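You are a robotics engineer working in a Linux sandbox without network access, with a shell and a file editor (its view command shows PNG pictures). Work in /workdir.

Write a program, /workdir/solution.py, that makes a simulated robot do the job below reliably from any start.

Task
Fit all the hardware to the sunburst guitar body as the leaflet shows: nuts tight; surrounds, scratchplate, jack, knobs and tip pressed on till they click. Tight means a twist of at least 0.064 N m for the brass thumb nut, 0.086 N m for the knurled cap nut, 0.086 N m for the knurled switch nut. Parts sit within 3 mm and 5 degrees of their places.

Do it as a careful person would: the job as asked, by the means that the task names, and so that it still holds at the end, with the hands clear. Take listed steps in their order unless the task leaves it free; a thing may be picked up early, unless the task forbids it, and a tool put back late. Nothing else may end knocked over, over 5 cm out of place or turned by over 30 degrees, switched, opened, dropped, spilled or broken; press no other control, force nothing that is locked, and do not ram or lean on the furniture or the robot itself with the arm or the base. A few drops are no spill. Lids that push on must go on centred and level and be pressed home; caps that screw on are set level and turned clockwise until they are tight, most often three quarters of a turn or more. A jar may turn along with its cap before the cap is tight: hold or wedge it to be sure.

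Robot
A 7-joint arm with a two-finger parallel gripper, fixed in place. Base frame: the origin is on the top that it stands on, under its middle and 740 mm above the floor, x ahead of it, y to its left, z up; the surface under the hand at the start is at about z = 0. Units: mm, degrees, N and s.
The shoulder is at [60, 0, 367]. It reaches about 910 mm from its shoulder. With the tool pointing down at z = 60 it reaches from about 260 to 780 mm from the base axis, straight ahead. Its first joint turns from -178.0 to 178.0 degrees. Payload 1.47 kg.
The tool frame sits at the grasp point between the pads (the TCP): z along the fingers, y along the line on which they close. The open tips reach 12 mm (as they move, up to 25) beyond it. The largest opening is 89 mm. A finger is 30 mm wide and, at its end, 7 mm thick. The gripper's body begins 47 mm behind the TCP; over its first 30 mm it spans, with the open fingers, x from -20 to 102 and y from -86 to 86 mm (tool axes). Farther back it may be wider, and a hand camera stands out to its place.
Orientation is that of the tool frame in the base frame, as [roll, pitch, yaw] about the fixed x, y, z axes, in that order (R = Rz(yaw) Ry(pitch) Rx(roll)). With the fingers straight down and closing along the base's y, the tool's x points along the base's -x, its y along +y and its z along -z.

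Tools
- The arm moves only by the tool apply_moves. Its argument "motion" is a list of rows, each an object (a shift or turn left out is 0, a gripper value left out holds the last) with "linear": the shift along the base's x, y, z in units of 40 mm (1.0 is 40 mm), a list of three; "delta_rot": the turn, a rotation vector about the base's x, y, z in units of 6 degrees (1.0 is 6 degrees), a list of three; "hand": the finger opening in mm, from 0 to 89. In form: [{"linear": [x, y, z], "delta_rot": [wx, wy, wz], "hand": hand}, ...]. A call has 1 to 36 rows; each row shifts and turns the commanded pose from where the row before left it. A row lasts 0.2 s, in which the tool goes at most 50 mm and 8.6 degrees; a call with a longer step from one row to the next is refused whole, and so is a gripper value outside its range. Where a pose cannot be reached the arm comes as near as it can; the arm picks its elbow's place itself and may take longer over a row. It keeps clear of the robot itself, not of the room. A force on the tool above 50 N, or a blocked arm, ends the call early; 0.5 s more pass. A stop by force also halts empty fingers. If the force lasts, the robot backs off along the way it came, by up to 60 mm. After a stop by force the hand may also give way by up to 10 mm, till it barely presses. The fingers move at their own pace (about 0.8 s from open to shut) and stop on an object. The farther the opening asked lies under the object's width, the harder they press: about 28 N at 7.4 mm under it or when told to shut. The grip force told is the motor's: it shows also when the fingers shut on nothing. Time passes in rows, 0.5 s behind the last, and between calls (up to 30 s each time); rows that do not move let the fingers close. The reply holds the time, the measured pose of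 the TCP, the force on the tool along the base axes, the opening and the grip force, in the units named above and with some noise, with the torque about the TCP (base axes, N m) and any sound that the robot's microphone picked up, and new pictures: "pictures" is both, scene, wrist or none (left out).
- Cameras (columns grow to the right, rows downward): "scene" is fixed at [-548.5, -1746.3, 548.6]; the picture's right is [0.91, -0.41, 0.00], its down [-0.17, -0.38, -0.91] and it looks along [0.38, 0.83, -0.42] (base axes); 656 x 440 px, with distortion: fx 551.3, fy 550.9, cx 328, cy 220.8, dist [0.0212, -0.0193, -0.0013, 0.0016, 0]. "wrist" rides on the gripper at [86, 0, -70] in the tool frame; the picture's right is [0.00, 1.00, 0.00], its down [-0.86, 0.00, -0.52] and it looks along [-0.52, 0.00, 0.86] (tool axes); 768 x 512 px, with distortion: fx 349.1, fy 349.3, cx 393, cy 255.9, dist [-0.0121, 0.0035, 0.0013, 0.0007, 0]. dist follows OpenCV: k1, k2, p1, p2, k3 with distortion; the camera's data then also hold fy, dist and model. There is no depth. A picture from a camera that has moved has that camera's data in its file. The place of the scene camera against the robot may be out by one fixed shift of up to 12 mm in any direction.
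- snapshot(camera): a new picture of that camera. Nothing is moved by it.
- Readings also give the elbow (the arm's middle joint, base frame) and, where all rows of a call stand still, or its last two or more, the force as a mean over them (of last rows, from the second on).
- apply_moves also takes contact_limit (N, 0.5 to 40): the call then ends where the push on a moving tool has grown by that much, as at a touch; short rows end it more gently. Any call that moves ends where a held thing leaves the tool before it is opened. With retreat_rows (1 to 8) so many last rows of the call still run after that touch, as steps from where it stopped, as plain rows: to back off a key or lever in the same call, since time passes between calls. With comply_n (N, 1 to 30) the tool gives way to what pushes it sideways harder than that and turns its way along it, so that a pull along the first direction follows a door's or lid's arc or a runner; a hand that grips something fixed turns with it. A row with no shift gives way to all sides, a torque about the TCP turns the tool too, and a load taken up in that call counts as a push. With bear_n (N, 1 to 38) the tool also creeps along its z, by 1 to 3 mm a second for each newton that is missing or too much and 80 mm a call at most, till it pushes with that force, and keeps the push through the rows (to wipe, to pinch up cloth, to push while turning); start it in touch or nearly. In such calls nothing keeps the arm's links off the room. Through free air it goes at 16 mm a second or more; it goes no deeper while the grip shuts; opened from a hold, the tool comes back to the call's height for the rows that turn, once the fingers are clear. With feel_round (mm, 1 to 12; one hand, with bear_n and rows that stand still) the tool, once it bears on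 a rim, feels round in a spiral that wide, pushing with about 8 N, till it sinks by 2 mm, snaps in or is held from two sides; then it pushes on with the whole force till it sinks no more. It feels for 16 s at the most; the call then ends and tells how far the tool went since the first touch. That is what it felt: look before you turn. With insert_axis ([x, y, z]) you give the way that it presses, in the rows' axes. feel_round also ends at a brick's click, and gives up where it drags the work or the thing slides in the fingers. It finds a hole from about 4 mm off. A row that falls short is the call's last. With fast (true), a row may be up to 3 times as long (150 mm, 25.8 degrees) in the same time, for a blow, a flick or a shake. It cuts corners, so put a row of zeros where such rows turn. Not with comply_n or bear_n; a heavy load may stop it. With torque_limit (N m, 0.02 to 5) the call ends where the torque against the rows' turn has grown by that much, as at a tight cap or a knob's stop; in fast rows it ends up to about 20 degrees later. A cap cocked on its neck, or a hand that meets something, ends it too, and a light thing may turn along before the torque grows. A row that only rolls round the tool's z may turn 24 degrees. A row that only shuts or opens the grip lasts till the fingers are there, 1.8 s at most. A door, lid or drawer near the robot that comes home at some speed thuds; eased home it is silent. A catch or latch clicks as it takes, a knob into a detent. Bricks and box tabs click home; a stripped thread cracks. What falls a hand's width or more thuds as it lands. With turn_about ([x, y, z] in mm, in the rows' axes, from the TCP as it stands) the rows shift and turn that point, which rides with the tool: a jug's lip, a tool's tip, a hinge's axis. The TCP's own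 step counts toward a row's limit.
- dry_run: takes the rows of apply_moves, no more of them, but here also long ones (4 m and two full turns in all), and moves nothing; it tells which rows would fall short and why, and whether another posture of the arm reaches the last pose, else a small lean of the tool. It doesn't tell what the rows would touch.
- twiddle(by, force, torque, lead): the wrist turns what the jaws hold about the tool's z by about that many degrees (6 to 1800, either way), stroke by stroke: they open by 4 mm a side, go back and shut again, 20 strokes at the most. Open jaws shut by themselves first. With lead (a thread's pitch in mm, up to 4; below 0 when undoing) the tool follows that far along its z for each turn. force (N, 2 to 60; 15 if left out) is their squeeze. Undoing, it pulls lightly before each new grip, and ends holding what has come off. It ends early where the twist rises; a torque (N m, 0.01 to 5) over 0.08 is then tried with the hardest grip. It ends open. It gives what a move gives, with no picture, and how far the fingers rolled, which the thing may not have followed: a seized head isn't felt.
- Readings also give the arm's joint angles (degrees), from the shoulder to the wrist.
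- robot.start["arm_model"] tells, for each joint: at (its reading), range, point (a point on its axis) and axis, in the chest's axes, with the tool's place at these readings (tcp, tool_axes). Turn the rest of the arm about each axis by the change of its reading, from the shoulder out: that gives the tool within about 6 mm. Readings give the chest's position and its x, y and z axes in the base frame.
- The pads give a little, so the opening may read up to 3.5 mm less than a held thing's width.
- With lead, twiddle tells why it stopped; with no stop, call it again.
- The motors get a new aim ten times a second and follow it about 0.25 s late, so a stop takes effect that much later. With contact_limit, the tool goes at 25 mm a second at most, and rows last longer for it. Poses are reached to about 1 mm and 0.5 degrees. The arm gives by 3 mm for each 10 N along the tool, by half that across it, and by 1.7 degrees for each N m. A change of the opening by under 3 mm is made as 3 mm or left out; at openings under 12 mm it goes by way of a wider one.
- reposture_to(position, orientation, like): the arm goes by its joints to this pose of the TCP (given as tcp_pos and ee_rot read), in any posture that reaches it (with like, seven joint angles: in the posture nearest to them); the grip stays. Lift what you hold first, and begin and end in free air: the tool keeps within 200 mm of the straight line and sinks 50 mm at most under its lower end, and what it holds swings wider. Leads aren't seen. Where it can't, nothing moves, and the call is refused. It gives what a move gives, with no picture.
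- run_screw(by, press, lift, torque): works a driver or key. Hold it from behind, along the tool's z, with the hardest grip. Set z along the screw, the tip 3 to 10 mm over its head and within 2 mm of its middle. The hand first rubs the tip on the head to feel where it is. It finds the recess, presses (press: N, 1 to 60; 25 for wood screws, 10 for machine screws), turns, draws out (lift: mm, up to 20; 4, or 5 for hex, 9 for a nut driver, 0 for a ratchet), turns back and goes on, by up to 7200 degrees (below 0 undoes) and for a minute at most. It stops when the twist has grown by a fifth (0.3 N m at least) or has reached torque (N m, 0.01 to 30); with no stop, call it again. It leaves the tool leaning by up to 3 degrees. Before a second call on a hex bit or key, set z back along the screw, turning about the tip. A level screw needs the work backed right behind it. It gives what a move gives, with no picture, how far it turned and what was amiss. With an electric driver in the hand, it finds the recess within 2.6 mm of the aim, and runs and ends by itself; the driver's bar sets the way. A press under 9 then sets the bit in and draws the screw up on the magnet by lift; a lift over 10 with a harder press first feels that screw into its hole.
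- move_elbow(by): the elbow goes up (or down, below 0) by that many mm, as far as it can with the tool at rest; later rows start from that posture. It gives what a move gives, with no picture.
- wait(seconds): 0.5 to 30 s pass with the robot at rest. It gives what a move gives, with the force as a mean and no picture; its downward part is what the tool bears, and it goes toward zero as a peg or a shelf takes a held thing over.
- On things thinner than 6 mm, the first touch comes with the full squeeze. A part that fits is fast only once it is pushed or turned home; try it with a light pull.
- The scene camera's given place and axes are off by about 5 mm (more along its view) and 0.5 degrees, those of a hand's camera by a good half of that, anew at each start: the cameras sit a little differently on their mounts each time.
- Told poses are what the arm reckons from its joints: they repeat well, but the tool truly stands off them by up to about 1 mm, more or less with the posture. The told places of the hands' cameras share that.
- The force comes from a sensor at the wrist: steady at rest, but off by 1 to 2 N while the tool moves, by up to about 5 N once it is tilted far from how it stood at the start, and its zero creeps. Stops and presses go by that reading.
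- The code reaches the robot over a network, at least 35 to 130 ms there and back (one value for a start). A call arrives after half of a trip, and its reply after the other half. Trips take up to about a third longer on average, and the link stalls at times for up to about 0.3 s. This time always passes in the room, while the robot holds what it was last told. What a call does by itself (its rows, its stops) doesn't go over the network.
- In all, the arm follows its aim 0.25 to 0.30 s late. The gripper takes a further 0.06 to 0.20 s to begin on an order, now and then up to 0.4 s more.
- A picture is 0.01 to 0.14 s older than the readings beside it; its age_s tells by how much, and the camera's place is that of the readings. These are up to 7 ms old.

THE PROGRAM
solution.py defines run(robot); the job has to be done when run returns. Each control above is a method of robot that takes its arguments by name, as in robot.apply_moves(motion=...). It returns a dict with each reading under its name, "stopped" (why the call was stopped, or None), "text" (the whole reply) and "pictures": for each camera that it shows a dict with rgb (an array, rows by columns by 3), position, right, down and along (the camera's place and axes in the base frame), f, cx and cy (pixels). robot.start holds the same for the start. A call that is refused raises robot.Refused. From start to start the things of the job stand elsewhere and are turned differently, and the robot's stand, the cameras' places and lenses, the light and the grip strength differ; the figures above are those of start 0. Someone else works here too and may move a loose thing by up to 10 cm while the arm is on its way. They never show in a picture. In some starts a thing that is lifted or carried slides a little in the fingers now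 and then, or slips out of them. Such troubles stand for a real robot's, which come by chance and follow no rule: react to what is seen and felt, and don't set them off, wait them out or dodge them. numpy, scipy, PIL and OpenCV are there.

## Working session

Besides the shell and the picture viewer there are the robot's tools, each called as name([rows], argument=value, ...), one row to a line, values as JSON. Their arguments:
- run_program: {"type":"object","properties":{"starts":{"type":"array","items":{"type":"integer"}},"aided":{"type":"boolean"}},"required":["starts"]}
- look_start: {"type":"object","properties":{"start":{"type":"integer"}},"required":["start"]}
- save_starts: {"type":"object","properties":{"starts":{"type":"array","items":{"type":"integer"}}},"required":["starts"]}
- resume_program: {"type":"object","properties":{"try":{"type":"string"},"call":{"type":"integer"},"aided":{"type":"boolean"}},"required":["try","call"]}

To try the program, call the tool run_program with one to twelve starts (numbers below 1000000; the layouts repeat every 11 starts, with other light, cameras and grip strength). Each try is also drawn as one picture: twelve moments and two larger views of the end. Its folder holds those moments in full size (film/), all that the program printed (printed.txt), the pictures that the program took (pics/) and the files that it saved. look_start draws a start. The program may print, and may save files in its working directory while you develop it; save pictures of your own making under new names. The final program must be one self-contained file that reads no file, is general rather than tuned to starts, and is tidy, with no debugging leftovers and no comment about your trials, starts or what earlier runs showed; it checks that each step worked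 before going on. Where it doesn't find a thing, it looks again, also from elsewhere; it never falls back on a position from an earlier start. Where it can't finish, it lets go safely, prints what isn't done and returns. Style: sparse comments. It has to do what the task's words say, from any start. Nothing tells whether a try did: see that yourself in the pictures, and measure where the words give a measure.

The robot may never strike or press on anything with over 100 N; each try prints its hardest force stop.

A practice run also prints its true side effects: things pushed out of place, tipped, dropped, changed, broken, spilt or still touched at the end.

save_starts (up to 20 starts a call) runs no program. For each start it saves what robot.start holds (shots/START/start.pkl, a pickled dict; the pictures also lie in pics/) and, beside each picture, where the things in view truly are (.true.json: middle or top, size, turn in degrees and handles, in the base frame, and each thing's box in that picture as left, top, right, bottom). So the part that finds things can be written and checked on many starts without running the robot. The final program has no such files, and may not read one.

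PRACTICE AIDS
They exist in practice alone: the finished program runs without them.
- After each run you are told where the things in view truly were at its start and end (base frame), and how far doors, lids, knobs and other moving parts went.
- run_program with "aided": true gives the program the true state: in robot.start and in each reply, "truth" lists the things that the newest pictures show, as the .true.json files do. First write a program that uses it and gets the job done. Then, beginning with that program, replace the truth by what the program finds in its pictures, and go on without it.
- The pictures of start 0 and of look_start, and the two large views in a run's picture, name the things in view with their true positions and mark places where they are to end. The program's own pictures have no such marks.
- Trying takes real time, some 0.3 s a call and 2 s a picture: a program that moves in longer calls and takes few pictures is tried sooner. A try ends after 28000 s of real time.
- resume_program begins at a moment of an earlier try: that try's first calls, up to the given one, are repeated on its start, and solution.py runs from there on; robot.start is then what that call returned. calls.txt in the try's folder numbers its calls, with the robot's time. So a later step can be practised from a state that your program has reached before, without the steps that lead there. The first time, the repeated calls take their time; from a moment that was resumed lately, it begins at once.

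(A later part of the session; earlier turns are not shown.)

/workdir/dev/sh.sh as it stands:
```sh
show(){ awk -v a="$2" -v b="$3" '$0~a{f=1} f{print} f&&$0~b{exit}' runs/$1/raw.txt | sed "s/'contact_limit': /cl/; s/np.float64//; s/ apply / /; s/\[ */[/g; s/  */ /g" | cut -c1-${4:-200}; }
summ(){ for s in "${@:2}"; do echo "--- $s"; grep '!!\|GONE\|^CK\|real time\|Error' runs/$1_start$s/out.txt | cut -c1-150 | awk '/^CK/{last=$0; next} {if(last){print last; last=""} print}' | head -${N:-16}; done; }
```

run_program(starts=[85,86,88,89,99,0,75,76,82,90,80], aided=true)

```text
start 85: the program ran to its end; ended at 973 s after 456 calls; force stops 0; side effects: none; picture: runs/039_start85/film.png
truly, at the start (base frame, mm): guitar bridge middle [310.0, 128.0, 7.0], turned 142.0 degrees; guitar tailpiece middle [375.0, 141.0, 7.0], turned 137.0 degrees; black humbucker middle [-74.0, 633.0, 13.0], turned 114.0 degrees; blue block battery middle [578.0, 331.0, 9.0], turned -144.0 degrees; black switch washer middle [436.0, 6.0, 18.0], turned -45.0 degrees; brass thumb nut middle [337.0, -40.0, 16.0], turned -37.0 degrees; knurled cap nut middle [363.0, 28.0, 16.0], turned -39.0 degrees; brass thumb nut middle [316.0, 6.0, 13.0], turned -36.0 degrees; knurled cap nut middle [389.0, -20.0, 19.0], turned -50.0 degrees; cream scratchplate middle [559.0, 114.0, 7.0], turned 51.0 degrees; knurled switch nut middle [363.0, 80.0, 21.0], turned -45.0 degrees; amber switch tip middle [409.0, 83.0, 16.0], turned -65.0 degrees; gold volume knob middle [563.0, 181.0, 8.0], turned -73.0 degrees; gold volume knob middle [462.0, -20.0, 8.0], turned -156.0 degrees; black tone knob middle [556.0, 41.0, 8.0], turned 161.0 degrees; round jack cup middle [453.0, 229.0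, 11.0], turned 177.0 degrees
truly, at the end (base frame, mm): guitar bridge middle [310.0, 128.0, 7.0], turned 142.0 degrees; guitar tailpiece middle [89.0, 384.0, 55.0], turned -45.0 degrees; black humbucker middle [-74.0, 633.0, 13.0], turned 114.0 degrees; blue block battery middle [578.0, 331.0, 9.0], turned -144.0 degrees; black switch washer middle [436.0, 6.0, 18.0], turned -45.0 degrees; brass thumb nut middle [96.0, 325.0, 51.0], turned -167.0 degrees; knurled cap nut middle [118.0, 413.0, 67.0], turned -58.0 degrees; brass thumb nut middle [148.0, 377.0, 51.0], turned 40.0 degrees; knurled cap nut middle [389.0, -20.0, 19.0], turned -50.0 degrees; cream scratchplate middle [559.0, 114.0, 7.0], turned 51.0 degrees; knurled switch nut middle [363.0, 80.0, 21.0], turned -45.0 degrees; gold volume knob middle [563.0, 181.0, 8.0], turned -73.0 degrees; gold volume knob middle [462.0, -20.0, 8.0], turned -156.0 degrees; black tone knob middle [556.0, 41.0, 8.0], turned 161.0 degrees; round jack cup middle [453.0, 229.0, 11.0], turned 177.0 degrees; sunburst guitar body middle [159.0, 314.0, 36.0], turned -45.0 degrees
All the hardware is fitted.

start 86: the program ran to its end; ended at 969 s after 451 calls; force stops 0; side effects: none; picture: runs/039_start86/film.png
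truly, at the start (base frame, mm): guitar bridge middle [543.0, 265.0, 7.0], turned 151.0 degrees; guitar tailpiece middle [290.0, 110.0, 7.0], turned -45.0 degrees; nickel humbucker middle [1.0, 538.0, 13.0], turned -72.0 degrees; black humbucker middle [-208.0, 345.0, 13.0], turned 74.0 degrees; blue block battery middle [406.0, 196.0, 9.0], turned 64.0 degrees; black switch washer middle [401.0, -29.0, 18.0], turned -45.0 degrees; brass thumb nut middle [333.0, -54.0, 13.0], turned -33.0 degrees; knurled cap nut middle [306.0, 15.0, 16.0], turned -35.0 degrees; brass thumb nut middle [297.0, -79.0, 16.0], turned -50.0 degrees; knurled cap nut middle [272.0, -23.0, 16.0], turned -42.0 degrees; cream pickup surround middle [-159.0, 410.0, 4.0], turned 52.0 degrees; cream scratchplate middle [484.0, 107.0, 7.0], turned -60.0 degrees; knurled switch nut middle [382.0, 35.0, 14.0], turned -32.0 degrees; amber switch tip middle [520.0, 80.0, 19.0], turned 90.0 degrees; gold volume knob middle [446.0, 128.0, 12.0], turned -92.0 degrees; gold volume knob middle [289.0, 66.0, 8.0], turned -159.0 degrees
truly, at the end (base frame, mm): guitar bridge middle [543.0, 265.0, 7.0], turned 151.0 degrees; guitar tailpiece middle [54.0, 348.0, 55.0], turned -45.0 degrees; nickel humbucker middle [1.0, 538.0, 13.0], turned -72.0 degrees; black humbucker middle [-208.0, 345.0, 13.0], turned 74.0 degrees; blue block battery middle [406.0, 196.0, 9.0], turned 64.0 degrees; brass thumb nut middle [113.0, 342.0, 51.0], turned 104.0 degrees; knurled cap nut middle [306.0, 15.0, 16.0], turned -35.0 degrees; brass thumb nut middle [60.0, 289.0, 51.0], turned -162.0 degrees; knurled cap nut middle [83.0, 377.0, 67.0], turned 121.0 degrees; cream pickup surround middle [-159.0, 410.0, 4.0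], turned 52.0 degrees; cream scratchplate middle [484.0, 107.0, 7.0], turned -60.0 degrees; amber switch tip middle [520.0, 80.0, 19.0], turned 90.0 degrees; gold volume knob middle [446.0, 128.0, 12.0], turned -92.0 degrees; gold volume knob middle [289.0, 66.0, 8.0], turned -159.0 degrees; black tone knob middle [351.0, -2.0, 21.0], turned -154.0 degrees; round jack cup middle [268.0, -115.0, 11.0], turned 150.0 degrees
All the hardware is fitted.

start 88: the program ran to its end; ended at 915 s after 454 calls; force stops 0; side effects: none; picture: runs/039_start88/film.png
truly, at the start (base frame, mm): guitar bridge middle [36.0, -245.0, 7.0], turned 120.0 degrees; guitar tailpiece middle [370.0, -140.0, 7.0], turned -91.0 degrees; blue block battery middle [528.0, -243.0, 9.0], turned 82.0 degrees; black switch washer middle [313.0, -304.0, 18.0], turned -90.0 degrees; brass thumb nut middle [283.0, -239.0, 13.0], turned -81.0 degrees; knurled cap nut middle [261.0, -200.0, 23.0], turned -90.0 degrees; brass thumb nut middle [210.0, -280.0, 13.0], turned -93.0 degrees; knurled cap nut middle [246.0, -272.0, 16.0], turned -85.0 degrees; cream pickup surround middle [205.0, 515.0, 4.0], turned 73.0 degrees; cream pickup surround middle [470.0, 500.0, 4.0], turned 28.0 degrees; cream scratchplate middle [451.0, -272.0, 7.0], turned 104.0 degrees; knurled switch nut middle [330.0, -199.0, 17.0], turned -86.0 degrees; amber switch tip middle [524.0, -305.0, 6.0], turned -138.0 degrees; gold volume knob middle [459.0, -293.0, 21.0], turned 173.0 degrees; gold volume knob middle [265.0, -151.0, 8.0], turned 129.0 degrees; black tone knob middle [552.0, -139.0, 8.0], turned -115.0 degrees
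truly, at the end (base frame, mm): guitar bridge middle [36.0, -245.0, 7.0], turned 120.0 degrees; guitar tailpiece middle [335.0, 208.0, 55.0], turned -90.0 degrees; nickel humbucker middle [291.0, 432.0, 13.0], turned 80.0 degrees; black humbucker middle [195.0, 378.0, 13.0], turned -79.0 degrees; blue block battery middle [528.0, -243.0, 9.0], turned 82.0 degrees; black switch washer middle [313.0, -304.0, 18.0], turned -90.0 degrees; brass thumb nut middle [372.0, 162.0, 51.0], turned -66.0 degrees; knurled cap nut middle [261.0, -200.0, 23.0], turned -90.0 degrees; brass thumb nut middle [298.0, 162.0, 51.0], turned 27.0 degrees; knurled cap nut middle [376.0, 208.0, 67.0], turned 75.0 degrees; cream pickup surround middle [205.0, 515.0, 4.0], turned 73.0 degrees; cream pickup surround middle [470.0, 500.0, 4.0], turned 28.0 degrees; cream scratchplate middle [451.0, -272.0, 7.0], turned 104.0 degrees; knurled switch nut middle [330.0, -199.0, 17.0], turned -86.0 degrees; amber switch tip middle [524.0, -305.0, 6.0], turned -138.0 degrees; gold volume knob middle [459.0, -293.0, 21.0], turned 173.0 degrees
All the hardware is fitted.

start 89: the program ran to its end; ended at 1221 s after 579 calls; force stops 0; side effects: none; picture: runs/039_start89/film.png
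truly, at the start (base frame, mm): guitar bridge middle [205.0, -130.0, 7.0], turned -88.0 degrees; guitar tailpiece middle [360.0, -165.0, 7.0], turned 89.0 degrees; nickel humbucker middle [220.0, 552.0, 13.0], turned 169.0 degrees; black humbucker middle [276.0, 443.0, 13.0], turned 175.0 degrees; blue block battery middle [405.0, -396.0, 9.0], turned -112.0 degrees; black switch washer middle [286.0, -301.0, 15.0], turned -93.0 degrees; knurled cap nut middle [249.0, -249.0, 19.0], turned -102.0 degrees; cream pickup surround middle [505.0, 427.0, 4.0], turned -58.0 degrees; cream scratchplate middle [518.0, -228.0, 7.0], turned 132.0 degrees; knurled switch nut middle [295.0, -229.0, 14.0], turned -79.0 degrees; amber switch tip middle [409.0, -116.0, 6.0], turned -67.0 degrees; gold volume knob middle [336.0, -387.0, 8.0], turned -106.0 degrees; gold volume knob middle [266.0, -178.0, 18.0], turned 87.0 degrees; black tone knob middle [368.0, -219.0, 8.0], turned -25.0 degrees; black tone knob middle [427.0, -328.0, 8.0], turned -58.0 degrees; round jack cup middle [396.0, -267.0, 11.0], turned -20.0 degrees
truly, at the end (base frame, mm): guitar bridge middle [205.0, -130.0, 7.0], turned -88.0 degrees; guitar tailpiece middle [287.0, 226.0, 55.0], turned 64.0 degrees; nickel humbucker middle [220.0, 552.0, 13.0], turned 169.0 degrees; black humbucker middle [276.0, 443.0, 13.0], turned 175.0 degrees; blue block battery middle [405.0, -396.0, 9.0], turned -112.0 degrees; brass thumb nut middle [247.0, 162.0, 51.0], turned 82.0 degrees; knurled cap nut middle [249.0, -249.0, 19.0], turned -102.0 degrees; brass thumb nut middle [321.0, 163.0, 51.0], turned -5.0 degrees; knurled cap nut middle [324.0, 209.0, 67.0], turned -66.0 degrees; cream pickup surround middle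 [505.0, 427.0, 4.0], turned -58.0 degrees; cream scratchplate middle [518.0, -228.0, 7.0], turned 132.0 degrees; knurled switch nut middle [295.0, -229.0, 14.0], turned -79.0 degrees; amber switch tip middle [409.0, -116.0, 6.0], turned -67.0 degrees; gold volume knob middle [336.0, -387.0, 8.0], turned -106.0 degrees; gold volume knob middle [266.0, -178.0, 18.0], turned 87.0 degrees; black tone knob middle [368.0, -219.0, 8.0], turned -25.0 degrees
All the hardware is fitted.

start 99: the program ran to its end; ended at 891 s after 412 calls; force stops 0; side effects: none; picture: runs/039_start99/film.png
truly, at the start (base frame, mm): guitar bridge middle [36.0, -245.0, 7.0], turned 120.0 degrees; guitar tailpiece middle [370.0, -140.0, 7.0], turned -91.0 degrees; nickel humbucker middle [291.0, 432.0, 13.0], turned 80.0 degrees; blue block battery middle [528.0, -243.0, 9.0], turned 82.0 degrees; black switch washer middle [313.0, -304.0, 18.0], turned -90.0 degrees; brass thumb nut middle [283.0, -239.0, 13.0], turned -81.0 degrees; knurled cap nut middle [261.0, -200.0, 23.0], turned -90.0 degrees; brass thumb nut middle [210.0, -280.0, 13.0], turned -93.0 degrees; knurled cap nut middle [246.0, -272.0, 16.0], turned -85.0 degrees; cream pickup surround middle [470.0, 500.0, 4.0], turned 28.0 degrees; cream scratchplate middle [451.0, -272.0, 7.0], turned 104.0 degrees; knurled switch nut middle [330.0, -198.0, 17.0], turned -86.0 degrees; amber switch tip middle [524.0, -305.0, 6.0], turned -138.0 degrees; gold volume knob middle [459.0, -293.0, 21.0], turned 173.0 degrees; gold volume knob middle [265.0, -151.0, 8.0], turned 129.0 degrees; black tone knob middle [552.0, -139.0, 8.0], turned -115.0 degrees
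truly, at the end (base frame, mm): guitar bridge middle [36.0, -245.0, 7.0], turned 120.0 degrees; guitar tailpiece middle [335.0, 208.0, 55.0], turned -90.0 degrees; nickel humbucker middle [291.0, 432.0, 13.0], turned 80.0 degrees; black humbucker middle [195.0, 378.0, 13.0], turned -79.0 degrees; blue block battery middle [528.0, -243.0, 9.0], turned 82.0 degrees; brass thumb nut middle [372.0, 162.0, 51.0], turned -65.0 degrees; knurled cap nut middle [261.0, -200.0, 23.0], turned -90.0 degrees; brass thumb nut middle [298.0, 162.0, 51.0], turned 9.0 degrees; knurled cap nut middle [375.0, 208.0, 67.0], turned 71.0 degrees; cream pickup surround middle [205.0, 515.0, 4.0], turned 73.0 degrees; cream pickup surround middle [470.0, 500.0, 4.0], turned 28.0 degrees; cream scratchplate middle [451.0, -272.0, 7.0], turned 104.0 degrees; knurled switch nut middle [330.0, -198.0, 17.0], turned -86.0 degrees; gold volume knob middle [459.0, -293.0, 21.0], turned 173.0 degrees; gold volume knob middle [265.0, -151.0, 8.0], turned 129.0 degrees; black tone knob middle [552.0, -139.0, 8.0], turned -115.0 degrees
All the hardware is fitted.

start 0: the program ran to its end; ended at 1503 s after 760 calls; force stops 0; side effects: none; picture: runs/039_start0/film.png
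truly, at the start (base frame, mm): guitar bridge middle [36.0, -245.0, 7.0], turned 120.0 degrees; guitar tailpiece middle [370.0, -140.0, 7.0], turned -91.0 degrees; nickel humbucker middle [291.0, 432.0, 13.0], turned 80.0 degrees; blue block battery middle [528.0, -243.0, 9.0], turned 82.0 degrees; black switch washer middle [313.0, -304.0, 18.0], turned -90.0 degrees; brass thumb nut middle [283.0, -239.0, 13.0], turned -81.0 degrees; knurled cap nut middle [261.0, -200.0, 23.0], turned -90.0 degrees; brass thumb nut middle [210.0, -280.0, 13.0], turned -93.0 degrees; knurled cap nut middle [246.0, -272.0, 16.0], turned -85.0 degrees; cream pickup surround middle [470.0, 500.0, 4.0], turned 28.0 degrees; cream scratchplate middle [451.0, -272.0, 7.0], turned 104.0 degrees; knurled switch nut middle [330.0, -199.0, 17.0], turned -86.0 degrees; amber switch tip middle [524.0, -305.0, 6.0], turned -138.0 degrees; gold volume knob middle [459.0, -293.0, 21.0], turned 173.0 degrees; gold volume knob middle [265.0, -151.0, 8.0], turned 129.0 degrees; black tone knob middle [552.0, -139.0, 8.0], turned -115.0 degrees
truly, at the end (base frame, mm): guitar bridge middle [36.0, -245.0, 7.0], turned 120.0 degrees; guitar tailpiece middle [370.0, -140.0, 7.0], turned -91.0 degrees; nickel humbucker middle [291.0, 432.0, 13.0], turned 80.0 degrees; black humbucker middle [195.0, 378.0, 13.0], turned -79.0 degrees; blue block battery middle [528.0, -243.0, 9.0], turned 82.0 degrees; black switch washer middle [313.0, -304.0, 18.0], turned -90.0 degrees; brass thumb nut middle [283.0, -239.0, 13.0], turned -81.0 degrees; knurled cap nut middle [261.0, -200.0, 23.0], turned -90.0 degrees; brass thumb nut middle [210.0, -280.0, 13.0], turned -93.0 degrees; knurled cap nut middle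 [246.0, -272.0, 16.0], turned -85.0 degrees; cream pickup surround middle [470.0, 500.0, 4.0], turned 28.0 degrees; cream scratchplate middle [451.0, -272.0, 7.0], turned 104.0 degrees; knurled switch nut middle [330.0, -199.0, 17.0], turned -86.0 degrees; amber switch tip middle [416.0, -16.0, 72.0], turned 160.0 degrees; gold volume knob middle [459.0, -293.0, 21.0], turned 173.0 degrees; gold volume knob middle [265.0, -151.0, 8.0], turned 129.0 degrees
CRASH ion.py", line 2518, in look2
    if a.reply['time'] > MAXT[0]: raise RuntimeError('dev time limit')
                                  ^^^^^^^^^^^^^^^^^^^^^^^^^^^^^^^^^^^^
RuntimeError: dev time limit

start 75: the program ran to its end; ended at 1502 s after 721 calls; force stops 0; side effects: none; picture: runs/039_start75/film.png
truly, at the start (base frame, mm): guitar bridge middle [543.0, 265.0, 7.0], turned 151.0 degrees; guitar tailpiece middle [290.0, 110.0, 7.0], turned -45.0 degrees; blue block battery middle [406.0, 196.0, 9.0], turned 64.0 degrees; black switch washer middle [401.0, -29.0, 18.0], turned -45.0 degrees; brass thumb nut middle [333.0, -54.0, 13.0], turned -33.0 degrees; knurled cap nut middle [306.0, 15.0, 16.0], turned -35.0 degrees; brass thumb nut middle [297.0, -79.0, 16.0], turned -50.0 degrees; knurled cap nut middle [272.0, -23.0, 16.0], turned -42.0 degrees; cream scratchplate middle [484.0, 107.0, 7.0], turned -60.0 degrees; knurled switch nut middle [382.0, 35.0, 14.0], turned -32.0 degrees; amber switch tip middle [520.0, 80.0, 19.0], turned 90.0 degrees; gold volume knob middle [446.0, 128.0, 12.0], turned -92.0 degrees; gold volume knob middle [289.0, 66.0, 8.0], turned -159.0 degrees; black tone knob middle [351.0, -2.0, 21.0], turned -154.0 degrees; black tone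 knob middle [592.0, 247.0, 8.0], turned -98.0 degrees; round jack cup middle [268.0, -115.0, 11.0], turned 150.0 degrees
truly, at the end (base frame, mm): guitar bridge middle [543.0, 265.0, 7.0], turned 151.0 degrees; guitar tailpiece middle [290.0, 110.0, 7.0], turned -45.0 degrees; black humbucker middle [-208.0, 345.0, 13.0], turned 74.0 degrees; blue block battery middle [406.0, 196.0, 9.0], turned 64.0 degrees; black switch washer middle [401.0, -29.0, 18.0], turned -45.0 degrees; brass thumb nut middle [333.0, -54.0, 13.0], turned -33.0 degrees; knurled cap nut middle [306.0, 15.0, 16.0], turned -35.0 degrees; brass thumb nut middle [297.0, -79.0, 16.0], turned -50.0 degrees; knurled cap nut middle [272.0, -23.0, 16.0], turned -42.0 degrees; cream scratchplate middle [482.0, 109.0, 7.0], turned -58.0 degrees; knurled switch nut middle [382.0, 35.0, 14.0], turned -32.0 degrees; amber switch tip middle [272.0, 243.0, 72.0], turned -150.0 degrees; gold volume knob middle [446.0, 128.0, 12.0], turned -91.0 degrees; gold volume knob middle [289.0, 66.0, 8.0], turned -159.0 degrees; black tone knob middle [351.0, -2.0, 21.0], turned -154.0 degrees; black tone knob middle [592.0, 247.0, 8.0], turned -98.0 degrees
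CRASH ion.py", line 2518, in look2
    if a.reply['time'] > MAXT[0]: raise RuntimeError('dev time limit')
                                  ^^^^^^^^^^^^^^^^^^^^^^^^^^^^^^^^^^^^
RuntimeError: dev time limit

start 76: the program ran to its end; ended at 306 s after 164 calls; force stops 0; side effects: none; picture: runs/039_start76/film.png
truly, at the start (base frame, mm): guitar bridge middle [521.0, 278.0, 7.0], turned 3.0 degrees; guitar tailpiece middle [258.0, 133.0, 7.0], turned -39.0 degrees; blue block battery middle [342.0, 198.0, 9.0], turned 46.0 degrees; black switch washer middle [366.0, 6.0, 18.0], turned -45.0 degrees; brass thumb nut middle [260.0, -3.0, 13.0], turned -42.0 degrees; knurled cap nut middle [286.0, 38.0, 16.0], turned -44.0 degrees; brass thumb nut middle [320.0, 54.0, 17.0], turned -50.0 degrees; knurled cap nut middle [320.0, -14.0, 16.0], turned -35.0 degrees; cream scratchplate middle [429.0, 158.0, 7.0], turned -48.0 degrees; knurled switch nut middle [334.0, 97.0, 14.0], turned -75.0 degrees; amber switch tip middle [394.0, 5.0, 19.0], turned 2.0 degrees; gold volume knob middle [230.0, 143.0, 12.0], turned 52.0 degrees; gold volume knob middle [486.0, 7.0, 8.0], turned -135.0 degrees; black tone knob middle [472.0, 72.0, 8.0], turned -90.0 degrees; black tone knob middle [439.0, 238.0, 8.0], turned -1.0 degrees; round jack cup middle [508.0, 103.0, 11.0], turned -119.0 degrees
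truly, at the end (base frame, mm): guitar bridge middle [521.0, 278.0, 7.0], turned 3.0 degrees; guitar tailpiece middle [258.0, 133.0, 7.0], turned -39.0 degrees; nickel humbucker middle [-214.0, 531.0, 13.0], turned -42.0 degrees; black humbucker middle [-191.0, 232.0, 13.0], turned 64.0 degrees; blue block battery middle [342.0, 198.0, 9.0], turned 46.0 degrees; black switch washer middle [366.0, 6.0, 18.0], turned -45.0 degrees; brass thumb nut middle [260.0, -3.0, 13.0], turned -42.0 degrees; knurled cap nut middle [286.0, 38.0, 16.0], turned -44.0 degrees; brass thumb nut middle [320.0, 54.0, 17.0], turned -50.0 degrees; cream scratchplate middle [429.0, 158.0, 7.0], turned -48.0 degrees; knurled switch nut middle [334.0, 97.0, 14.0], turned -75.0 degrees; amber switch tip middle [242.0, 271.0, 68.0], turned 156.0 degrees; gold volume knob middle [230.0, 143.0, 12.0], turned 52.0 degrees; gold volume knob middle [486.0, 7.0, 8.0], turned -135.0 degrees; black tone knob middle [472.0, 72.0, 8.0], turned -90.0 degrees; black tone knob middle [439.0, 238.0, 8.0], turned -1.0 degrees
All the hardware is fitted.

start 82: the program ran to its end; ended at 503 s after 262 calls; force stops 0; side effects: none; picture: runs/039_start82/film.png
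truly, at the start (base frame, mm): guitar bridge middle [269.0, 80.0, 7.0], turned 143.0 degrees; guitar tailpiece middle [550.0, 295.0, 7.0], turned 4.0 degrees; black humbucker middle [-275.0, 478.0, 13.0], turned 128.0 degrees; blue block battery middle [500.0, 242.0, 9.0], turned 133.0 degrees; black switch washer middle [458.0, 31.0, 15.0], turned -43.0 degrees; brass thumb nut middle [341.0, 52.0, 13.0], turned -46.0 degrees; knurled cap nut middle [348.0, 2.0, 19.0], turned -67.0 degrees; brass thumb nut middle [378.0, -61.0, 13.0], turned -47.0 degrees; knurled cap nut middle [400.0, -30.0, 23.0], turned -45.0 degrees; cream scratchplate middle [539.0, 107.0, 7.0], turned -48.0 degrees; knurled switch nut middle [417.0, 72.0, 14.0], turned -40.0 degrees; amber switch tip middle [493.0, 200.0, 6.0], turned -72.0 degrees; gold volume knob middle [305.0, -78.0, 8.0], turned -18.0 degrees; gold volume knob middle [367.0, 104.0, 18.0], turned -63.0 degrees; black tone knob middle [461.0, 113.0, 12.0], turned 133.0 degrees; black tone knob middle [291.0, -132.0, 8.0], turned 29.0 degrees
truly, at the end (base frame, mm): guitar bridge middle [269.0, 80.0, 7.0], turned 143.0 degrees; guitar tailpiece middle [550.0, 295.0, 7.0], turned 4.0 degrees; nickel humbucker middle [-58.0, 475.0, 13.0], turned 167.0 degrees; black humbucker middle [-275.0, 478.0, 13.0], turned 128.0 degrees; blue block battery middle [500.0, 242.0, 9.0], turned 133.0 degrees; black switch washer middle [458.0, 31.0, 15.0], turned -43.0 degrees; brass thumb nut middle [341.0, 52.0, 13.0], turned -46.0 degrees; knurled cap nut middle [348.0, 2.0, 19.0], turned -67.0 degrees; brass thumb nut middle [378.0, -61.0, 13.0], turned -47.0 degrees; knurled cap nut middle [400.0, -30.0, 23.0], turned -45.0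 degrees; cream pickup surround middle [-159.0, 343.0, 4.0], turned 51.0 degrees; cream scratchplate middle [539.0, 107.0, 7.0], turned -48.0 degrees; knurled switch nut middle [417.0, 72.0, 14.0], turned -40.0 degrees; amber switch tip middle [313.0, 271.0, 68.0], turned -27.0 degrees; gold volume knob middle [305.0, -78.0, 8.0], turned -18.0 degrees; gold volume knob middle [367.0, 104.0, 18.0], turned -63.0 degrees
All the hardware is fitted.

start 90: the program ran to its end; ended at 868 s after 416 calls; force stops 0; side effects: none; picture: runs/039_start90/film.png
truly, at the start (base frame, mm): guitar bridge middle [580.0, -50.0, 7.0], turned -49.0 degrees; guitar tailpiece middle [367.0, 14.0, 7.0], turned -90.0 degrees; nickel humbucker middle [183.0, 563.0, 13.0], turned -166.0 degrees; black humbucker middle [274.0, 681.0, 13.0], turned 120.0 degrees; blue block battery middle [496.0, 9.0, 9.0], turned 6.0 degrees; black switch washer middle [313.0, -154.0, 18.0], turned -90.0 degrees; knurled cap nut middle [253.0, -87.0, 16.0], turned -106.0 degrees; knurled cap nut middle [257.0, -127.0, 16.0], turned -97.0 degrees; cream pickup surround middle [447.0, 671.0, 4.0], turned -11.0 degrees; cream pickup surround middle [404.0, 551.0, 4.0], turned -179.0 degrees; cream scratchplate middle [470.0, -168.0, 7.0], turned 138.0 degrees; knurled switch nut middle [300.0, -68.0, 14.0], turned -94.0 degrees; gold volume knob middle [528.0, -62.0, 8.0], turned 23.0 degrees; gold volume knob middle [369.0, -241.0, 8.0], turned 86.0 degrees; black tone knob middle [489.0, -125.0, 8.0], turned 26.0 degrees; black tone knob middle [344.0, -94.0, 18.0], turned 94.0 degrees
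truly, at the end (base frame, mm): guitar bridge middle [580.0, -50.0, 7.0], turned -49.0 degrees; guitar tailpiece middle [367.0, 14.0, 7.0], turned -90.0 degrees; nickel humbucker middle [183.0, 563.0, 13.0], turned -166.0 degrees; black humbucker middle [274.0, 681.0, 13.0], turned 120.0 degrees; blue block battery middle [496.0, 9.0, 9.0], turned 6.0 degrees; black switch washer middle [313.0, -154.0, 18.0], turned -90.0 degrees; brass thumb nut middle [207.0, -84.0, 13.0], turned -85.0 degrees; knurled cap nut middle [253.0, -87.0, 16.0], turned -106.0 degrees; brass thumb nut middle [199.0, -135.0, 13.0], turned -87.0 degrees; knurled cap nut middle [257.0, -127.0, 16.0], turned -97.0 degrees; cream pickup surround middle [447.0, 671.0, 4.0], turned -11.0 degrees; cream pickup surround middle [404.0, 551.0, 4.0], turned -179.0 degrees; cream scratchplate middle [465.0, -283.0, 7.0], turned -124.0 degrees; knurled switch nut middle [300.0, -68.0, 14.0], turned -94.0 degrees; amber switch tip middle [144.0, -127.0, 6.0], turned -165.0 degrees; gold volume knob middle [528.0, -62.0, 8.0], turned 23.0 degrees
Stopped: as is.
Not fitted: thumb nut, thumb nut, tailpiece, bridge, cap nut, cap nut, black pickup, nickel pickup, surround, surround, jack, battery, scratchplate, washer, switch nut, gold knob, gold knob, black knob, black knob, tip.

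start 80: the program ran to its end; ended at 812 s after 406 calls; force stops 0; side effects: none; picture: runs/039_start80/film.png
truly, at the start (base frame, mm): guitar bridge middle [230.0, -130.0, 7.0], turned 68.0 degrees; guitar tailpiece middle [320.0, 128.0, 7.0], turned -45.0 degrees; black humbucker middle [-145.0, 383.0, 13.0], turned -22.0 degrees; blue block battery middle [484.0, 258.0, 9.0], turned 116.0 degrees; black switch washer middle [401.0, -29.0, 18.0], turned -45.0 degrees; cream pickup surround middle [-264.0, 354.0, 4.0], turned 80.0 degrees; cream scratchplate middle [527.0, 75.0, 7.0], turned 167.0 degrees; gold volume knob middle [481.0, 143.0, 8.0], turned -28.0 degrees; black tone knob middle [427.0, -68.0, 8.0], turned 138.0 degrees; black plug middle [537.0, -131.0, 10.0], turned 168.0 degrees; purple plug middle [505.0, -98.0, 10.0], turned 162.0 degrees; white plug middle [570.0, -164.0, 10.0], turned 175.0 degrees; white lead middle [493.0, -200.0, 6.0]; black lead middle [457.0, -164.0, 6.0]; red lead middle [526.0, -233.0, 6.0]; red plug middle [602.0, -196.0, 10.0], turned 175.0 degrees
truly, at the end (base frame, mm): guitar bridge middle [230.0, -130.0, 7.0], turned 68.0 degrees; guitar tailpiece middle [320.0, 128.0, 7.0], turned -45.0 degrees; nickel humbucker middle [-77.0, 447.0, 13.0], turned 19.0 degrees; black humbucker middle [-145.0, 383.0, 13.0], turned -22.0 degrees; blue block battery middle [484.0, 258.0, 9.0], turned 116.0 degrees; black switch washer middle [401.0, -29.0, 18.0], turned -45.0 degrees; brass thumb nut middle [304.0, -74.0, 13.0], turned -40.0 degrees; brass thumb nut middle [340.0, -89.0, 13.0], turned -41.0 degrees; knurled cap nut middle [354.0, -42.0, 16.0], turned -62.0 degrees; cream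 pickup surround middle [-264.0, 354.0, 4.0], turned 80.0 degrees; cream pickup surround middle [-188.0, 525.0, 4.0], turned -16.0 degrees; cream scratchplate middle [629.0, -55.0, 7.0], turned 4.0 degrees; knurled switch nut middle [327.0, 65.0, 14.0], turned -45.0 degrees; amber switch tip middle [471.0, 196.0, 6.0], turned 65.0 degrees; gold volume knob middle [481.0, 143.0, 8.0], turned -28.0 degrees; gold volume knob middle [239.0, -38.0, 21.0], turned 45.0 degrees
Stopped: the part has left the fingers.
Not fitted: thumb nut, thumb nut, tailpiece, bridge, cap nut, cap nut, black pickup, nickel pickup, surround, surround, jack, battery, scratchplate, washer, switch nut, gold knob, gold knob, black knob, black knob, tip.
```

```bash
cd /workdir; grep -a "stroke\|rest\|more\|back\|refused\|screw" runs/039_start88/out.txt | sed 's/  */ /g; s/\[ /[/g; s/ \[\]$//' | cut -c1-150 | awk 'NR<=4 || (NR>=14 && NR<=42)'; echo; grep -a "rest\|more\|back\|refused\|screw\|twist\|torque" runs/039_start99/out.txt | sed 's/  */ /g; s/\[ /[/g; s/ \[\]$//' | cut -c1-170
```

```text
 stroke 0 w19.9 F0[-0.1 -0.2 0.1] F[-0.4 0.1 -0.4] dp[0. -0.1 -0.1] turned 75 M-0.02 J4 153 off[-0.2 -0.1 5.2]
 stroke 1 w19.1 F0[-0.7 -0.1 -0.6] F[-2. 3.6 -0.4] dp[-0.1 0.6 -0.2] turned 150 M0.02 J4 153 off[-0.2 -0.2 0. ]
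 stroke 2 w18.9 F0[1.1 -0.5 -0.3] F[-2.6 2.9 -0.1] dp[-0.5 0.9 0. ] turned 150 M0.01 J4 152 off[-0.5 0.2 0.6]
 stroke 3 w19.5 F0[-0.3 -0. -0.1] F[-2.9 2.3 -0.3] dp[-0.1 0.4 -0.3] turned 150 M0.00 J4 153 off[-0.2 -0.3 0. ]
 stroke 13 w19.5 F0[0.3 -0.5 -0.6] F[-2.7 2.1 -0.6] dp[-1. 1.8 -0.2] turned 150 M0.01 J4 153 off[-1. 0.6 -0.1]
 stroke 14 w19.1 F0[0. -0.3 -0.6] F[0. 0.5 -0.6] dp[-0.3 1. -0.1] turned 133 M-0.11 J4 153 off[-0.6 -0.2 -0.1] stopped in row 17: the torque grew by t
 rest M-0.10
 stroke 15 w19.9 F0[0.3 -0.4 -0.4] F[0.1 -0.8 -0.1] dp[0. -0.2 -0.1] turned 2 M0.00 J4 152 off[-0.3 -0.1 0.2] stopped in row 2: the torque grew by the
 rest M0.01
 more 4 M0.18 F[0.6 -0.5 -0.6]
 more 7 M0.16 F[0.3 0.3 -0.7]
 more 10 M0.15 F[0.5 -0.1 -0.1]
 more 13 M0.10 F[0.5 0. -0.4]
 more 16 M0.07 F[0.3 -0.3 -1.1]
 more 20 M0.06 F[0.5 -0.1 -0.4]
 more 23 M0.02 F[0.5 0. -0.8]
 more 25 M0.08 F[0. -0.4 -0.3]
 more 28 M0.17 F[0.4 -0.1 -0.8]
 more 31 M0.24 F[1.7 1.3 -0.6]
 more 34 M0.22 F[0.9 -0.2 0. ]
 more 37 M0.16 F[0.6 0.2 -0.4]
 more 40 M0.19 F[0.3 -0.1 -0.4]
 more 43 M0.13 F[0.2 -0.5 -0.6]
 more 46 M0.14 F[0.4 -0.1 -0.5]
 more 49 M0.11 F[0.2 -0.2 -0.5]
 more 52 M0.07 F[0.3 -0.3 -0.5]
 more 56 M0.06 F[0.1 -0.4 -0.2]
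 more 59 M0.01 F[0.2 -0.2 -0.5]
 more 61 M0.04 F[0.1 0.5 -0.2]
 stroke 0 w19.1 F0[-0.1 -0.7 -0.6] F[-1.9 -2.3 0.8] dp[-0.2 -0.4 -0.2] turned 75 M-0.01 J4 165 off[-0.5 -0.4 6.2]
 stroke 1 w19.5 F0[-1.1 -1.7 0.6] F[-2.2 -2.8 -0.7] dp[0.1 0. -0.2] turned 150 M0.00 J4 164 off[-0.4 -0.4 -1.3]
 stroke 2 w19.5 F0[-0.9 -0.5 -0.2] F[-1.7 -2.1 -0.5] dp[0.3 -0.3 -0.3] turned 151 M0.01 J4 164 off[-0.2 -0.5 -1.4]
 stroke 3 w19.5 F0[-1. -0.8 -0.4] F[-1.6 -2.5 -0.7] dp[0.3 -0.2 -0.4] turned 151 M0.00 J4 164 off[-0.1 -0.6 -1.3]

 stroke 14 w19.2 F0[-0.6 0.3 0.2] F[-0.5 0.3 0.2] dp[0.4 -0.3 -0.3] turned 132 M-0.14 J4 153 off[-0.3 -0.7 -0.5] stopped in row 17: the torque grew by th
 rest M-0.09
 stroke 15 w19.9 F0[-0.1 0.6 0.4] F[0.1 0.7 -0.1] dp[-0.1 0.2 0. ] turned 5 M-0.08 J4 151 off[-0.6 -0.4 -0.3] stopped in row 3: the torque grew by the
 rest M-0.09
 more 104 M0.28 F[0. 0.2 0.6]
 stroke 15 w19.2 F0[0.3 1. 0.3] F[0.5 1.1 0.3] dp[0.4 -0.1 -0.1] turned 59 M-0.10 J4 165 off[-0.5 0.1 -0.1] stopped in row 8: the torque grew by the
 rest M-0.10
 stroke 16 w19.9 F0[-0.1 0.8 0. ] F[0.1 0.7 0. ] dp[-0.1 -0.2 -0.2] turned 4 M-0.10 J4 164 off[-1. -0.1 -0.3] stopped in row 2: the torque grew by the
 rest M-0.08
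 stroke 14 w17.7 F0[0.1 0.8 0.6] F[0. 1. 0.] dp[0.1 -0.1 -0.5] turned 141 M-0.08 J4 148 off[-0.1 -0.2 0.1] stopped in row 18: the torque grew by th
 rest M-0.03
 stroke 15 w17.7 F0[-0.1 0.7 0. ] F[0.3 -0.8 0.3] dp[0.1 -0.3 -0.1] turned 2 M-0.02 J4 147 off[-0.3 -0. -0.3] stopped in row 2: the torque grew by the
 rest M0.00
 more 102 M-0.02 F[1.7 -1. 0.1]
```

```bash
cd /workdir; F(){ sed 's/  */ /g; s/\[ /[/g; s/ \[\]$//; s/stopped in row//; s/the torque grew.*/TQ/' | cut -c1-140; }; grep -a "stroke\|rest\|more\|back\|refused\|screw" runs/039_start88/out.txt | F | tail -n +54 | grep -v "turned 15[01]" | awk '/more/{printf "%s %s; ",$2,$3; next} {print}'; for s in 85 86 89; do echo "-- $s"; grep -a "stroke\|rest\|more\|back\|refused\|screw\|!!" runs/039_start$s/out.txt | F | grep -v "turned 1[45][0189] M.0.0[0-4]\|turned 1[45][0189] M0.0[0-4]" | head -30; done; grep -a -c "heard" runs/039_start{85,86,88,89,99}/raw.txt
```

```text
 stroke 15 w19.5 F0[-0.8 -0.9 -0.2] F[-1.1 -0.3 -0.4] dp[0.1 0.2 0. ] turned 9 M0.00 J4 164 off[-0.5 0.1 -0.7]  3: TQ
 rest M0.06
 stroke 16 w19.5 F0[0.2 -0.6 -0.8] F[-0.2 -2. 0.1] dp[0.1 -0.3 0. ] turned 6 M-0.08 J4 164 off[-0.5 -0.4 -0.8]  3: TQ
 rest M-0.06
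 stroke 0 w18.1 F0[-0.2 -0.2 -0.6] F[-0.2 -0.2 -0.2] dp[0. 0.1 -0.1] turned 30 M0.01 J4 148 off[-0.2 0.3 7.7]
 stroke 12 w18.1 F0[0.1 -0.7 -0.5] F[1.1 0.6 -0.8] dp[-0.3 0.2 -0.6] turned 149 M0.00 J4 148 off[-0.2 0. 0.2]
 stroke 14 w17.2 F0[-0.1 -0.6 -0.5] F[0.2 -0.9 -0.6] dp[0.7 -0.1 -0.3] turned 136 M-0.13 J4 148 off[0.6 -0.1 0.2]  18: TQ
 rest M-0.06
 stroke 15 w18.1 F0[-0.6 -0.7 0. ] F[-0.1 -1.1 -0.3] dp[0.1 -0.9 -0.2] turned 2 M-0.08 J4 148 off[-0. -0.6 0.3]  2: TQ
 rest M0.02
4 M0.15; 7 M0.14; 10 M0.11; 13 M0.07; 16 M0.09; 19 M0.07; 22 M0.08; 25 M0.07; 28 M0.09; 31 M0.15; 34 M0.15; 37 M0.16; 40 M0.15; 43 M0.12; 46 M0.14; 49 M0.09; 52 M0.07; 55 M0.09; 58 M0.06; 61 M0.02; -- 85
 stroke 0 w18.9 F0[0.9 -0.9 0.6] F[0. 0.4 0.2] dp[-0.2 0.2 -0.1] turned 75 M0.03 J4 146 off[0.1 0. 4.5]
 stroke 14 w20.0 F0[0.2 -0.4 -0.1] F[-0.1 -0.1 -0.4] dp[0.5 0. -0.2] turned 129 M-0.12 J4 145 off[0.5 0.2 -0.7]  17: TQ
 rest M-0.10
 stroke 15 w19.2 F0[0.1 -0.4 0.2] F[1.8 -1.1 0.1] dp[0.3 -0.2 -0.1] turned 7 M-0.01 J4 143 off[0.6 -0.3 -0.7]  3: TQ
 rest M0.03
 stroke 0 w20.0 F0[2.6 -0.7 0.3] F[0.7 -0.3 0.1] dp[-0.4 0.3 -0.2] turned 75 M0.00 J4 158 off[-0.7 0.1 4.5]
 stroke 14 w20.0 F0[-0. -1.2 0.5] F[0.3 -0.6 0.2] dp[0.5 0.2 -0.2] turned 126 M-0.07 J4 157 off[0. 0.7 -0.4]  16: TQ
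 rest M-0.06
 stroke 15 w19.7 F0[0.3 -1.2 0.2] F[-0.3 -0.7 0. ] dp[-0.1 0. 0. ] turned 8 M-0.09 J4 155 off[-0.3 0. -0.8]  3: TQ
 rest M-0.01
 stroke 0 w18.1 F0[0.1 0.4 0.3] F[0.1 0.3 0.5] dp[0. -0.2 -0.1] turned 30 M-0.01 J4 140 off[0.3 -0.4 7.9]
 stroke 14 w17.3 F0[0.3 0.5 0.3] F[0.5 0.9 0.5] dp[0.2 0.2 -0.3] turned 136 M-0.14 J4 140 off[0.3 -0.4 -1.1]  18: TQ
 rest M-0.09
 stroke 15 w18.1 F0[0.1 0.7 0.4] F[0.5 0.3 0.7] dp[0.5 -0.3 -0.1] turned 3 M-0.08 J4 138 off[0.6 -1. 0.6]  2: TQ
 rest M-0.01
-- 86
 stroke 0 w19.6 F0[-0.5 0.1 0.5] F[-0.6 0.1 0.2] dp[-0.1 0.1 -0.2] turned 76 M-0.01 J4 154 off[-0.2 -0.2 4.9]
 stroke 14 w19.9 F0[0.3 0.9 0.3] F[-0.8 1.1 0.7] dp[0.8 0. -0.3] turned 128 M-0.06 J4 154 off[0.1 -0.2 0.1]  17: TQ
 rest M-0.04
 stroke 15 w19.3 F0[-0.7 -0.8 0.6] F[-0.6 -0.8 0.6] dp[0.1 -0.2 -0.1] turned 14 M-0.01 J4 153 off[0.3 -0.6 0.2]  3: TQ
 rest M0.03
 stroke 0 w18.8 F0[-0.3 -0. 0.4] F[-0.4 -0.3 0.5] dp[0.4 -0.3 -0.2] turned 75 M-0.02 J4 165 off[0. -0.8 5. ]
 stroke 14 w19.3 F0[-0.1 -0.6 0.3] F[-0.4 -0.3 0.5] dp[0. 0.2 -0.3] turned 140 M-0.11 J4 164 off[-0.3 -0.5 -0.7]  18: TQ
 rest M-0.10
 stroke 15 w19.3 F0[-0.3 -0.4 0.7] F[0.7 -0.3 0.1] dp[0.2 -0.1 0. ] turned 8 M-0.01 J4 164 off[-0.1 -0.8 -0.4]  3: TQ
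 rest M0.02
 stroke 0 w17.6 F0[-0.1 0.2 0.1] F[-2.9 2. -1. ] dp[-0.1 0.2 -0.1] turned 30 M0.02 J4 148 off[-0.8 1. 7.6]
 stroke 14 w17.6 F0[0.1 1.1 -0.2] F[-0.8 -0.4 0.4] dp[-0.1 0.2 -0.5] turned 148 M-0.10 J4 148 off[-0.1 1.1 -1.4]  18: TQ
 rest M-0.05
 stroke 15 w17.6 F0[-0.1 -0.4 -0. ] F[-0.5 -0.5 0.2] dp[0. 0. -0.1] turned 7 M-0.12 J4 147 off[-0.8 0.9 0.2]  3: TQ
 rest M-0.05
-- 89
 stroke 0 w19.3 F0[-0.1 0.1 0.4] F[-2.4 -1.9 1.9] dp[0. -0.8 0. ] turned 75 M0.00 J4 161 off[-0.1 -1. 4.8]
 stroke 14 w19.6 F0[-0.8 -0.6 0.6] F[-2. -1.4 0.3] dp[0.2 0.2 -0.2] turned 143 M-0.10 J4 161 off[-0.3 -0.6 -1.3]  18: TQ
 rest M0.01
 stroke 15 w18.8 F0[-0.8 -0.2 0.5] F[-0.3 -0.2 0.3] dp[0. 0. 0.] turned 3 M-0.13 J4 160 off[-0.4 -0.6 0.3]  2: TQ
 rest M-0.11
 stroke 0 w19.3 F0[-0.2 0.6 0.2] F[1.9 -2.6 0.7] dp[0.1 -0.5 -0.2] turned 75 M0.02 J4 172 off[0.1 -0.8 5.1]
 stroke 14 w19.9 F0[-0.9 -0.9 1.9] F[-0.2 -0.8 0.6] dp[0.2 -0.4 -0.3] turned 125 M0.01 J4 173 off[-0.2 -0.8 0.4]  17: TQ
 rest M0.00
 stroke 15 w19.6 F0[-0.5 -0.5 1.2] F[-0.2 -0.6 0.4] dp[0.1 -0.4 0. ] turned 5 M-0.10 J4 172 off[-0.1 -1.9 0.8]  3: TQ
 rest M-0.04
 !! insert t764 v68: the cap nut does not go onto its seat
 !! insert t852 v80: the cap nut does not go onto its seat
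 !! insert t939 v92: the cap nut does not go onto its seat
 stroke 0 w17.1 F0[1.1 -2.2 0.7] F[1.3 -5.2 1.7] dp[-0.3 -1. -0.1] turned 31 M0.00 J4 156 off[0.3 -1.5 6.8]
 stroke 3 w17.6 F0[-2.2 -1.1 0.5] F[-0.2 -0.9 0.3] dp[-4. 2.7 -0.6] turned 118 M0.00 J4 156 off[-4.7 0.8 -1.6]  16: the force on the tool
 stroke 16 w17.6 F0[-2.3 -0.9 0.8] F[-1. 0.9 0.2] dp[0.3 0.5 -0.2] turned 51 M-0.06 J4 156 off[-1.9 0.6 -0.3]  8: TQ
 rest M-0.05
 stroke 17 w17.6 F0[-2.5 -1.2 1.2] F[-1. -0.6 0.2] dp[-0.2 -0.1 -0.2] turned 6 M-0.07 J4 155 off[-1.7 -0.6 -1. ]  3: TQ
 rest M0.00
runs/039_start85/raw.txt:0
runs/039_start86/raw.txt:0
runs/039_start88/raw.txt:0
runs/039_start89/raw.txt:0
runs/039_start99/raw.txt:0
```

```bash
cd /workdir; awk '/== tailpiece/{f=1} f' runs/039_start89/out.txt | grep -av "stroke" | cut -c1-170 | head -30; . dev/sh.sh; show 039_start89 'take tailpiece' 'gap v' 200 | grep -v dry_run | tail -22
```

```text
== tailpiece
  inspect v52 tailpiece  [272.1 109.4   6.5] t0 s0.41 [true-est [ 0.5 17.4  0.5] t0]
  take tailpiece lean 0>0 roll 25 bite 10.0 w17.9 miss [-0.2  0.   0.9]
  aim v54 held [12.3 -0.5 28. ] t0.2 s0.35 [true-est [-0.2 16.3  0.6] t0] body [0.1 0.6] 0.19 s0.61
  aim v55 held [12.8 -0.5 28. ] t0.2 s0.34 [true-est [-0.1 15.1 -0. ] t0] body [0.3 0.7] 0.21 s0.63
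  aim v56 held [13.5 -0.3 28. ] t8.3 s0.25 [true-est [ 0.2 13.4  6.4] t15] body [-0.   0.4] 0.20 s0.77
  aim v57 held [13.8 -0.1 28. ] t0.1 s0.23 [true-est [-0.4 14.3  4.5] t7] body [0.1 0.6] 0.20 s0.65
  insert off [ 1.5 -0.5  1.3] F[-0.9 -0.9  6.4] clicks 0
  gap v58 -0.9 [true-est [ 1.1 13.4 13.5] t19]
CK n=3 t=699.4 call=315 real=884 cpu=50
== cap nut
  inspect v61 cap nut  [403.4 -68.9  15.9] t0 s0.62 [true-est [0.7 0.3 0.1] t0]
  take cap nut lean 0>0 roll -44 bite 4.5 w17.6 miss [-0.5  0.   0.3]
  aim v63 held [ 0.4 -0.7 30.6] t0.0 s0.67 [true-est [ 0.4 -0.1 -0. ] t1] body [0.1 0. ] 0.25 s0.39
  aim v64 held [ 0.3 -0.7 30.6] t0.0 s0.56 [true-est [ 0.9 -0.3  0.6] t1] body [0.2 0.2] 0.19 s0.34
  aim v65 held [-0.1 -0.9 30.5] t0.0 s0.67 [true-est [0.3 1.1 0.5] t3] body [0.1 0.2] 0.26 s0.39
  aim v66 held [-0.5 -0.6 30.4] t0.0 s0.60 [true-est [0.6 1.2 1.3] t3] body [0.4 0.3] 0.25 s0.32
  aim v67 held [-0.8 -0.6 30.4] t0.0 s0.57 [true-est [-0.4  0.8  0.9] t6] body [0.4 0.3] 0.20 s0.40
  aim v68 held [-0.8 -1.4 30.5] t0.0 s0.50 [true-est [-0.1  1.2  1.6] t6] body [0.  0.1] 0.18 s0.34
  !! insert t764 v68: the cap nut does not go onto its seat
  lay [-269.6 -109.8    5.2] t0
  spot_guitar [ 0.2 -0.3 45. ] 0.1
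== cap nut
  inspect v73 cap nut  [-271.5 -110.8    5.9] t0 s0.62 [true-est [0.5 0.  0.1] t0]
  take cap nut lean 0>0 roll 1 bite 7.5 w17.6 miss [-0.1  0.  -0.2]
  aim v75 held [ 0.3 -0.8 26.9] t0.2 s0.62 [true-est [ 1.1  0.1 -0.3] t0] body [-0.1  0.1] 0.09 s0.41
  aim v76 held [ 0.3 -0.9 27. ] t0.3 s0.54 [true-est [ 1.3 -0.2 -0. ] t0] body [0.2 0.2] 0.10 s0.32
  aim v77 held [-0.4 -0.6 26.8] t0.9 s0.57 [true-est [0.1 1.1 0.7] t3] body [0.4 0.2] 0.12 s0.40
  aim v78 held [-0.6 -0.9 26.9] t0.3 s0.61 [true-est [0.2 0.4 0.8] t2] body [0.2 0.2] 0.15 s0.33
  aim v79 held [-0.8 -0.7 26.8] t0.4 s0.64 [true-est [-0.1  1.1  1.3] t1] body [0.1 0.1] 0.13 s0.38
300 t668 1 {'pictures': 'wrist'} -> [-90. -12.2 84.9] [179.8 0. 0. ] F [-0.3 -0.2 -0.5] Mz 0.01 w 17.9 [42 -6 2 164 0 23 44]
## aim v54 held [12.3 -0.5 28. ] t0.2 s0.35 [true-est [-0.2 16.3 0.6] t0] body [0.1 0.6] 0.19 s0.61
301 t670 4 [1. -0.7 -17. ] {cl8} -> [-89.1 -12.8 68.1] [-179.9 -0.3 0.5] F [-0.3 -0.3 -0.4] Mz 0.01 w 17.9 [42 -2 2 164 0 18 44]
302 t671 1 {'pictures': 'wrist'} -> [-89.1 -12.7 68.4] [-179.9 -0.3 0.5] F [-0.2 -0.2 -0.5] Mz 0.01 w 17.9 [42 -2 2 164 0 18 44]
## aim v55 held [12.8 -0.5 28. ] t0.2 s0.34 [true-est [-0.1 15.1 -0. ] t0] body [0.3 0.7] 0.21 s0.63
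303 t672 3 [-0.2 0.2 -11.5] {cl6} -> [-89. -12.7 56.9] [-179.6 0.1 0.5] F [-0.4 -0.2 -0.3] Mz 0.01 w 17.9 [42 1 2 164 1 15 43]
304 t674 14 [-0.2 0.5 -27.5] {cl4.0} -> [-89.6 -12.3 51.5] [-179.6 0. 0.4] F [-0.4 -0.4 0.7] Mz -0.01 w 17.9 stopped in row 5: CONTACT [42 2 2 164 1 13 43]
305 t680 3 {'bear_n': 8, 'feel_round': 4, 'insert_axis': [0, 0, -1]} -> [-88.5 -14.8 37.4] [-179.8 -8.5 0.5] F [-0.5 -0.8 -0.3] Mz 0.02 w 17.9 the tool went since the first touch: [-2.7, -1.6, -13.6] 
306 t682 10 [0. 0. 47.6] {cl8} -> [-88.5 -14.7 86.1] [-179.7 -8.4 0.6] F [-0.2 -0.1 -0.2] Mz 0.01 w 17.9 [60 -9 -18 168 -31 16 70]
307 t683 1 {'pictures': 'wrist'} -> [-88.6 -14.6 85.8] [-179.7 -8.4 0.5] F [-0.2 -0.2 -0.2] Mz 0.02 w 17.9 [60 -9 -18 168 -31 16 70]
## aim v56 held [13.5 -0.3 28. ] t8.3 s0.25 [true-est [0.2 13.4 6.4] t15] body [-0. 0.4] 0.20 s0.77
308 t685 4 [0.8 1.4 -17.9] {cl8} -> [-90.1 -13.6 67.8] [180. -0.4 0.5] F [-0.5 -0.2 -0.3] Mz 0.01 w 17.9 [68 -2 -24 164 -4 18 47]
309 t686 1 {'pictures': 'wrist'} -> [-90.1 -13.7 67.9] [180. -0.4 0.6] F [-0.4 -0.2 -0.4] Mz 0.01 w 17.9 [68 -2 -24 164 -4 18 47]
## aim v57 held [13.8 -0.1 28. ] t0.1 s0.23 [true-est [-0.4 14.3 4.5] t7] body [0.1 0.6] 0.20 s0.65
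310 t687 3 [0. -0.4 -11. ] {cl6} -> [-89.8 -13.8 57. ] [180. -0.4 0.6] F [-0.5 -0.4 -0.3] Mz 0.01 w 17.9 [69 1 -24 164 0 15 44]
311 t689 14 [-0.1 0. -27.6] {cl4.0} -> [-89.7 -13.8 44.6] [180. -0.4 0.6] F [-0.3 -0.2 -0.7] Mz 0.01 w 17.9 stopped in row 8: CONTACT [68 4 -22 164 7 12 40]
312 t694 3 {'bear_n': 8, 'feel_round': 4, 'insert_axis': [0, 0, -1]} -> [-88.3 -14.4 32.2] [179.9 -4.9 -0.2] F [-0.4 -1.5 2.9] Mz -0.05 w 17.9 the tool went since the first touch: [-0.9, -1.9, -9.5] ;
## insert off [1.5 -0.5 1.3] F[-0.9 -0.9 6.4] clicks 0
313 t696 1 27.0 -> [-88.6 -14.4 32.2] [-180. -4.9 -0.2] F [-0.3 -0.2 0.5] Mz 0.01 w 27.2 [76 8 -27 166 3 3 46]
314 t698 11 [0. 0. 52.8] {cl8} -> [-88.9 -14.5 84.8] [-180. -4.9 -0.2] F [-0.3 -0.2 0.5] Mz 0.01 w 27.2 [82 -10 -42 166 -29 20 68]
315 t699 1 {'pictures': 'wrist'} -> [-88.8 -14.5 84.5] [-180. -4.8 -0.2] F [-0.2 -0.2 0.5] Mz 0.01 w 27.2 [82 -10 -42 166 -29 20 68]
## gap v58 -0.9 [true-est [1.1 13.4 13.5] t19]
```

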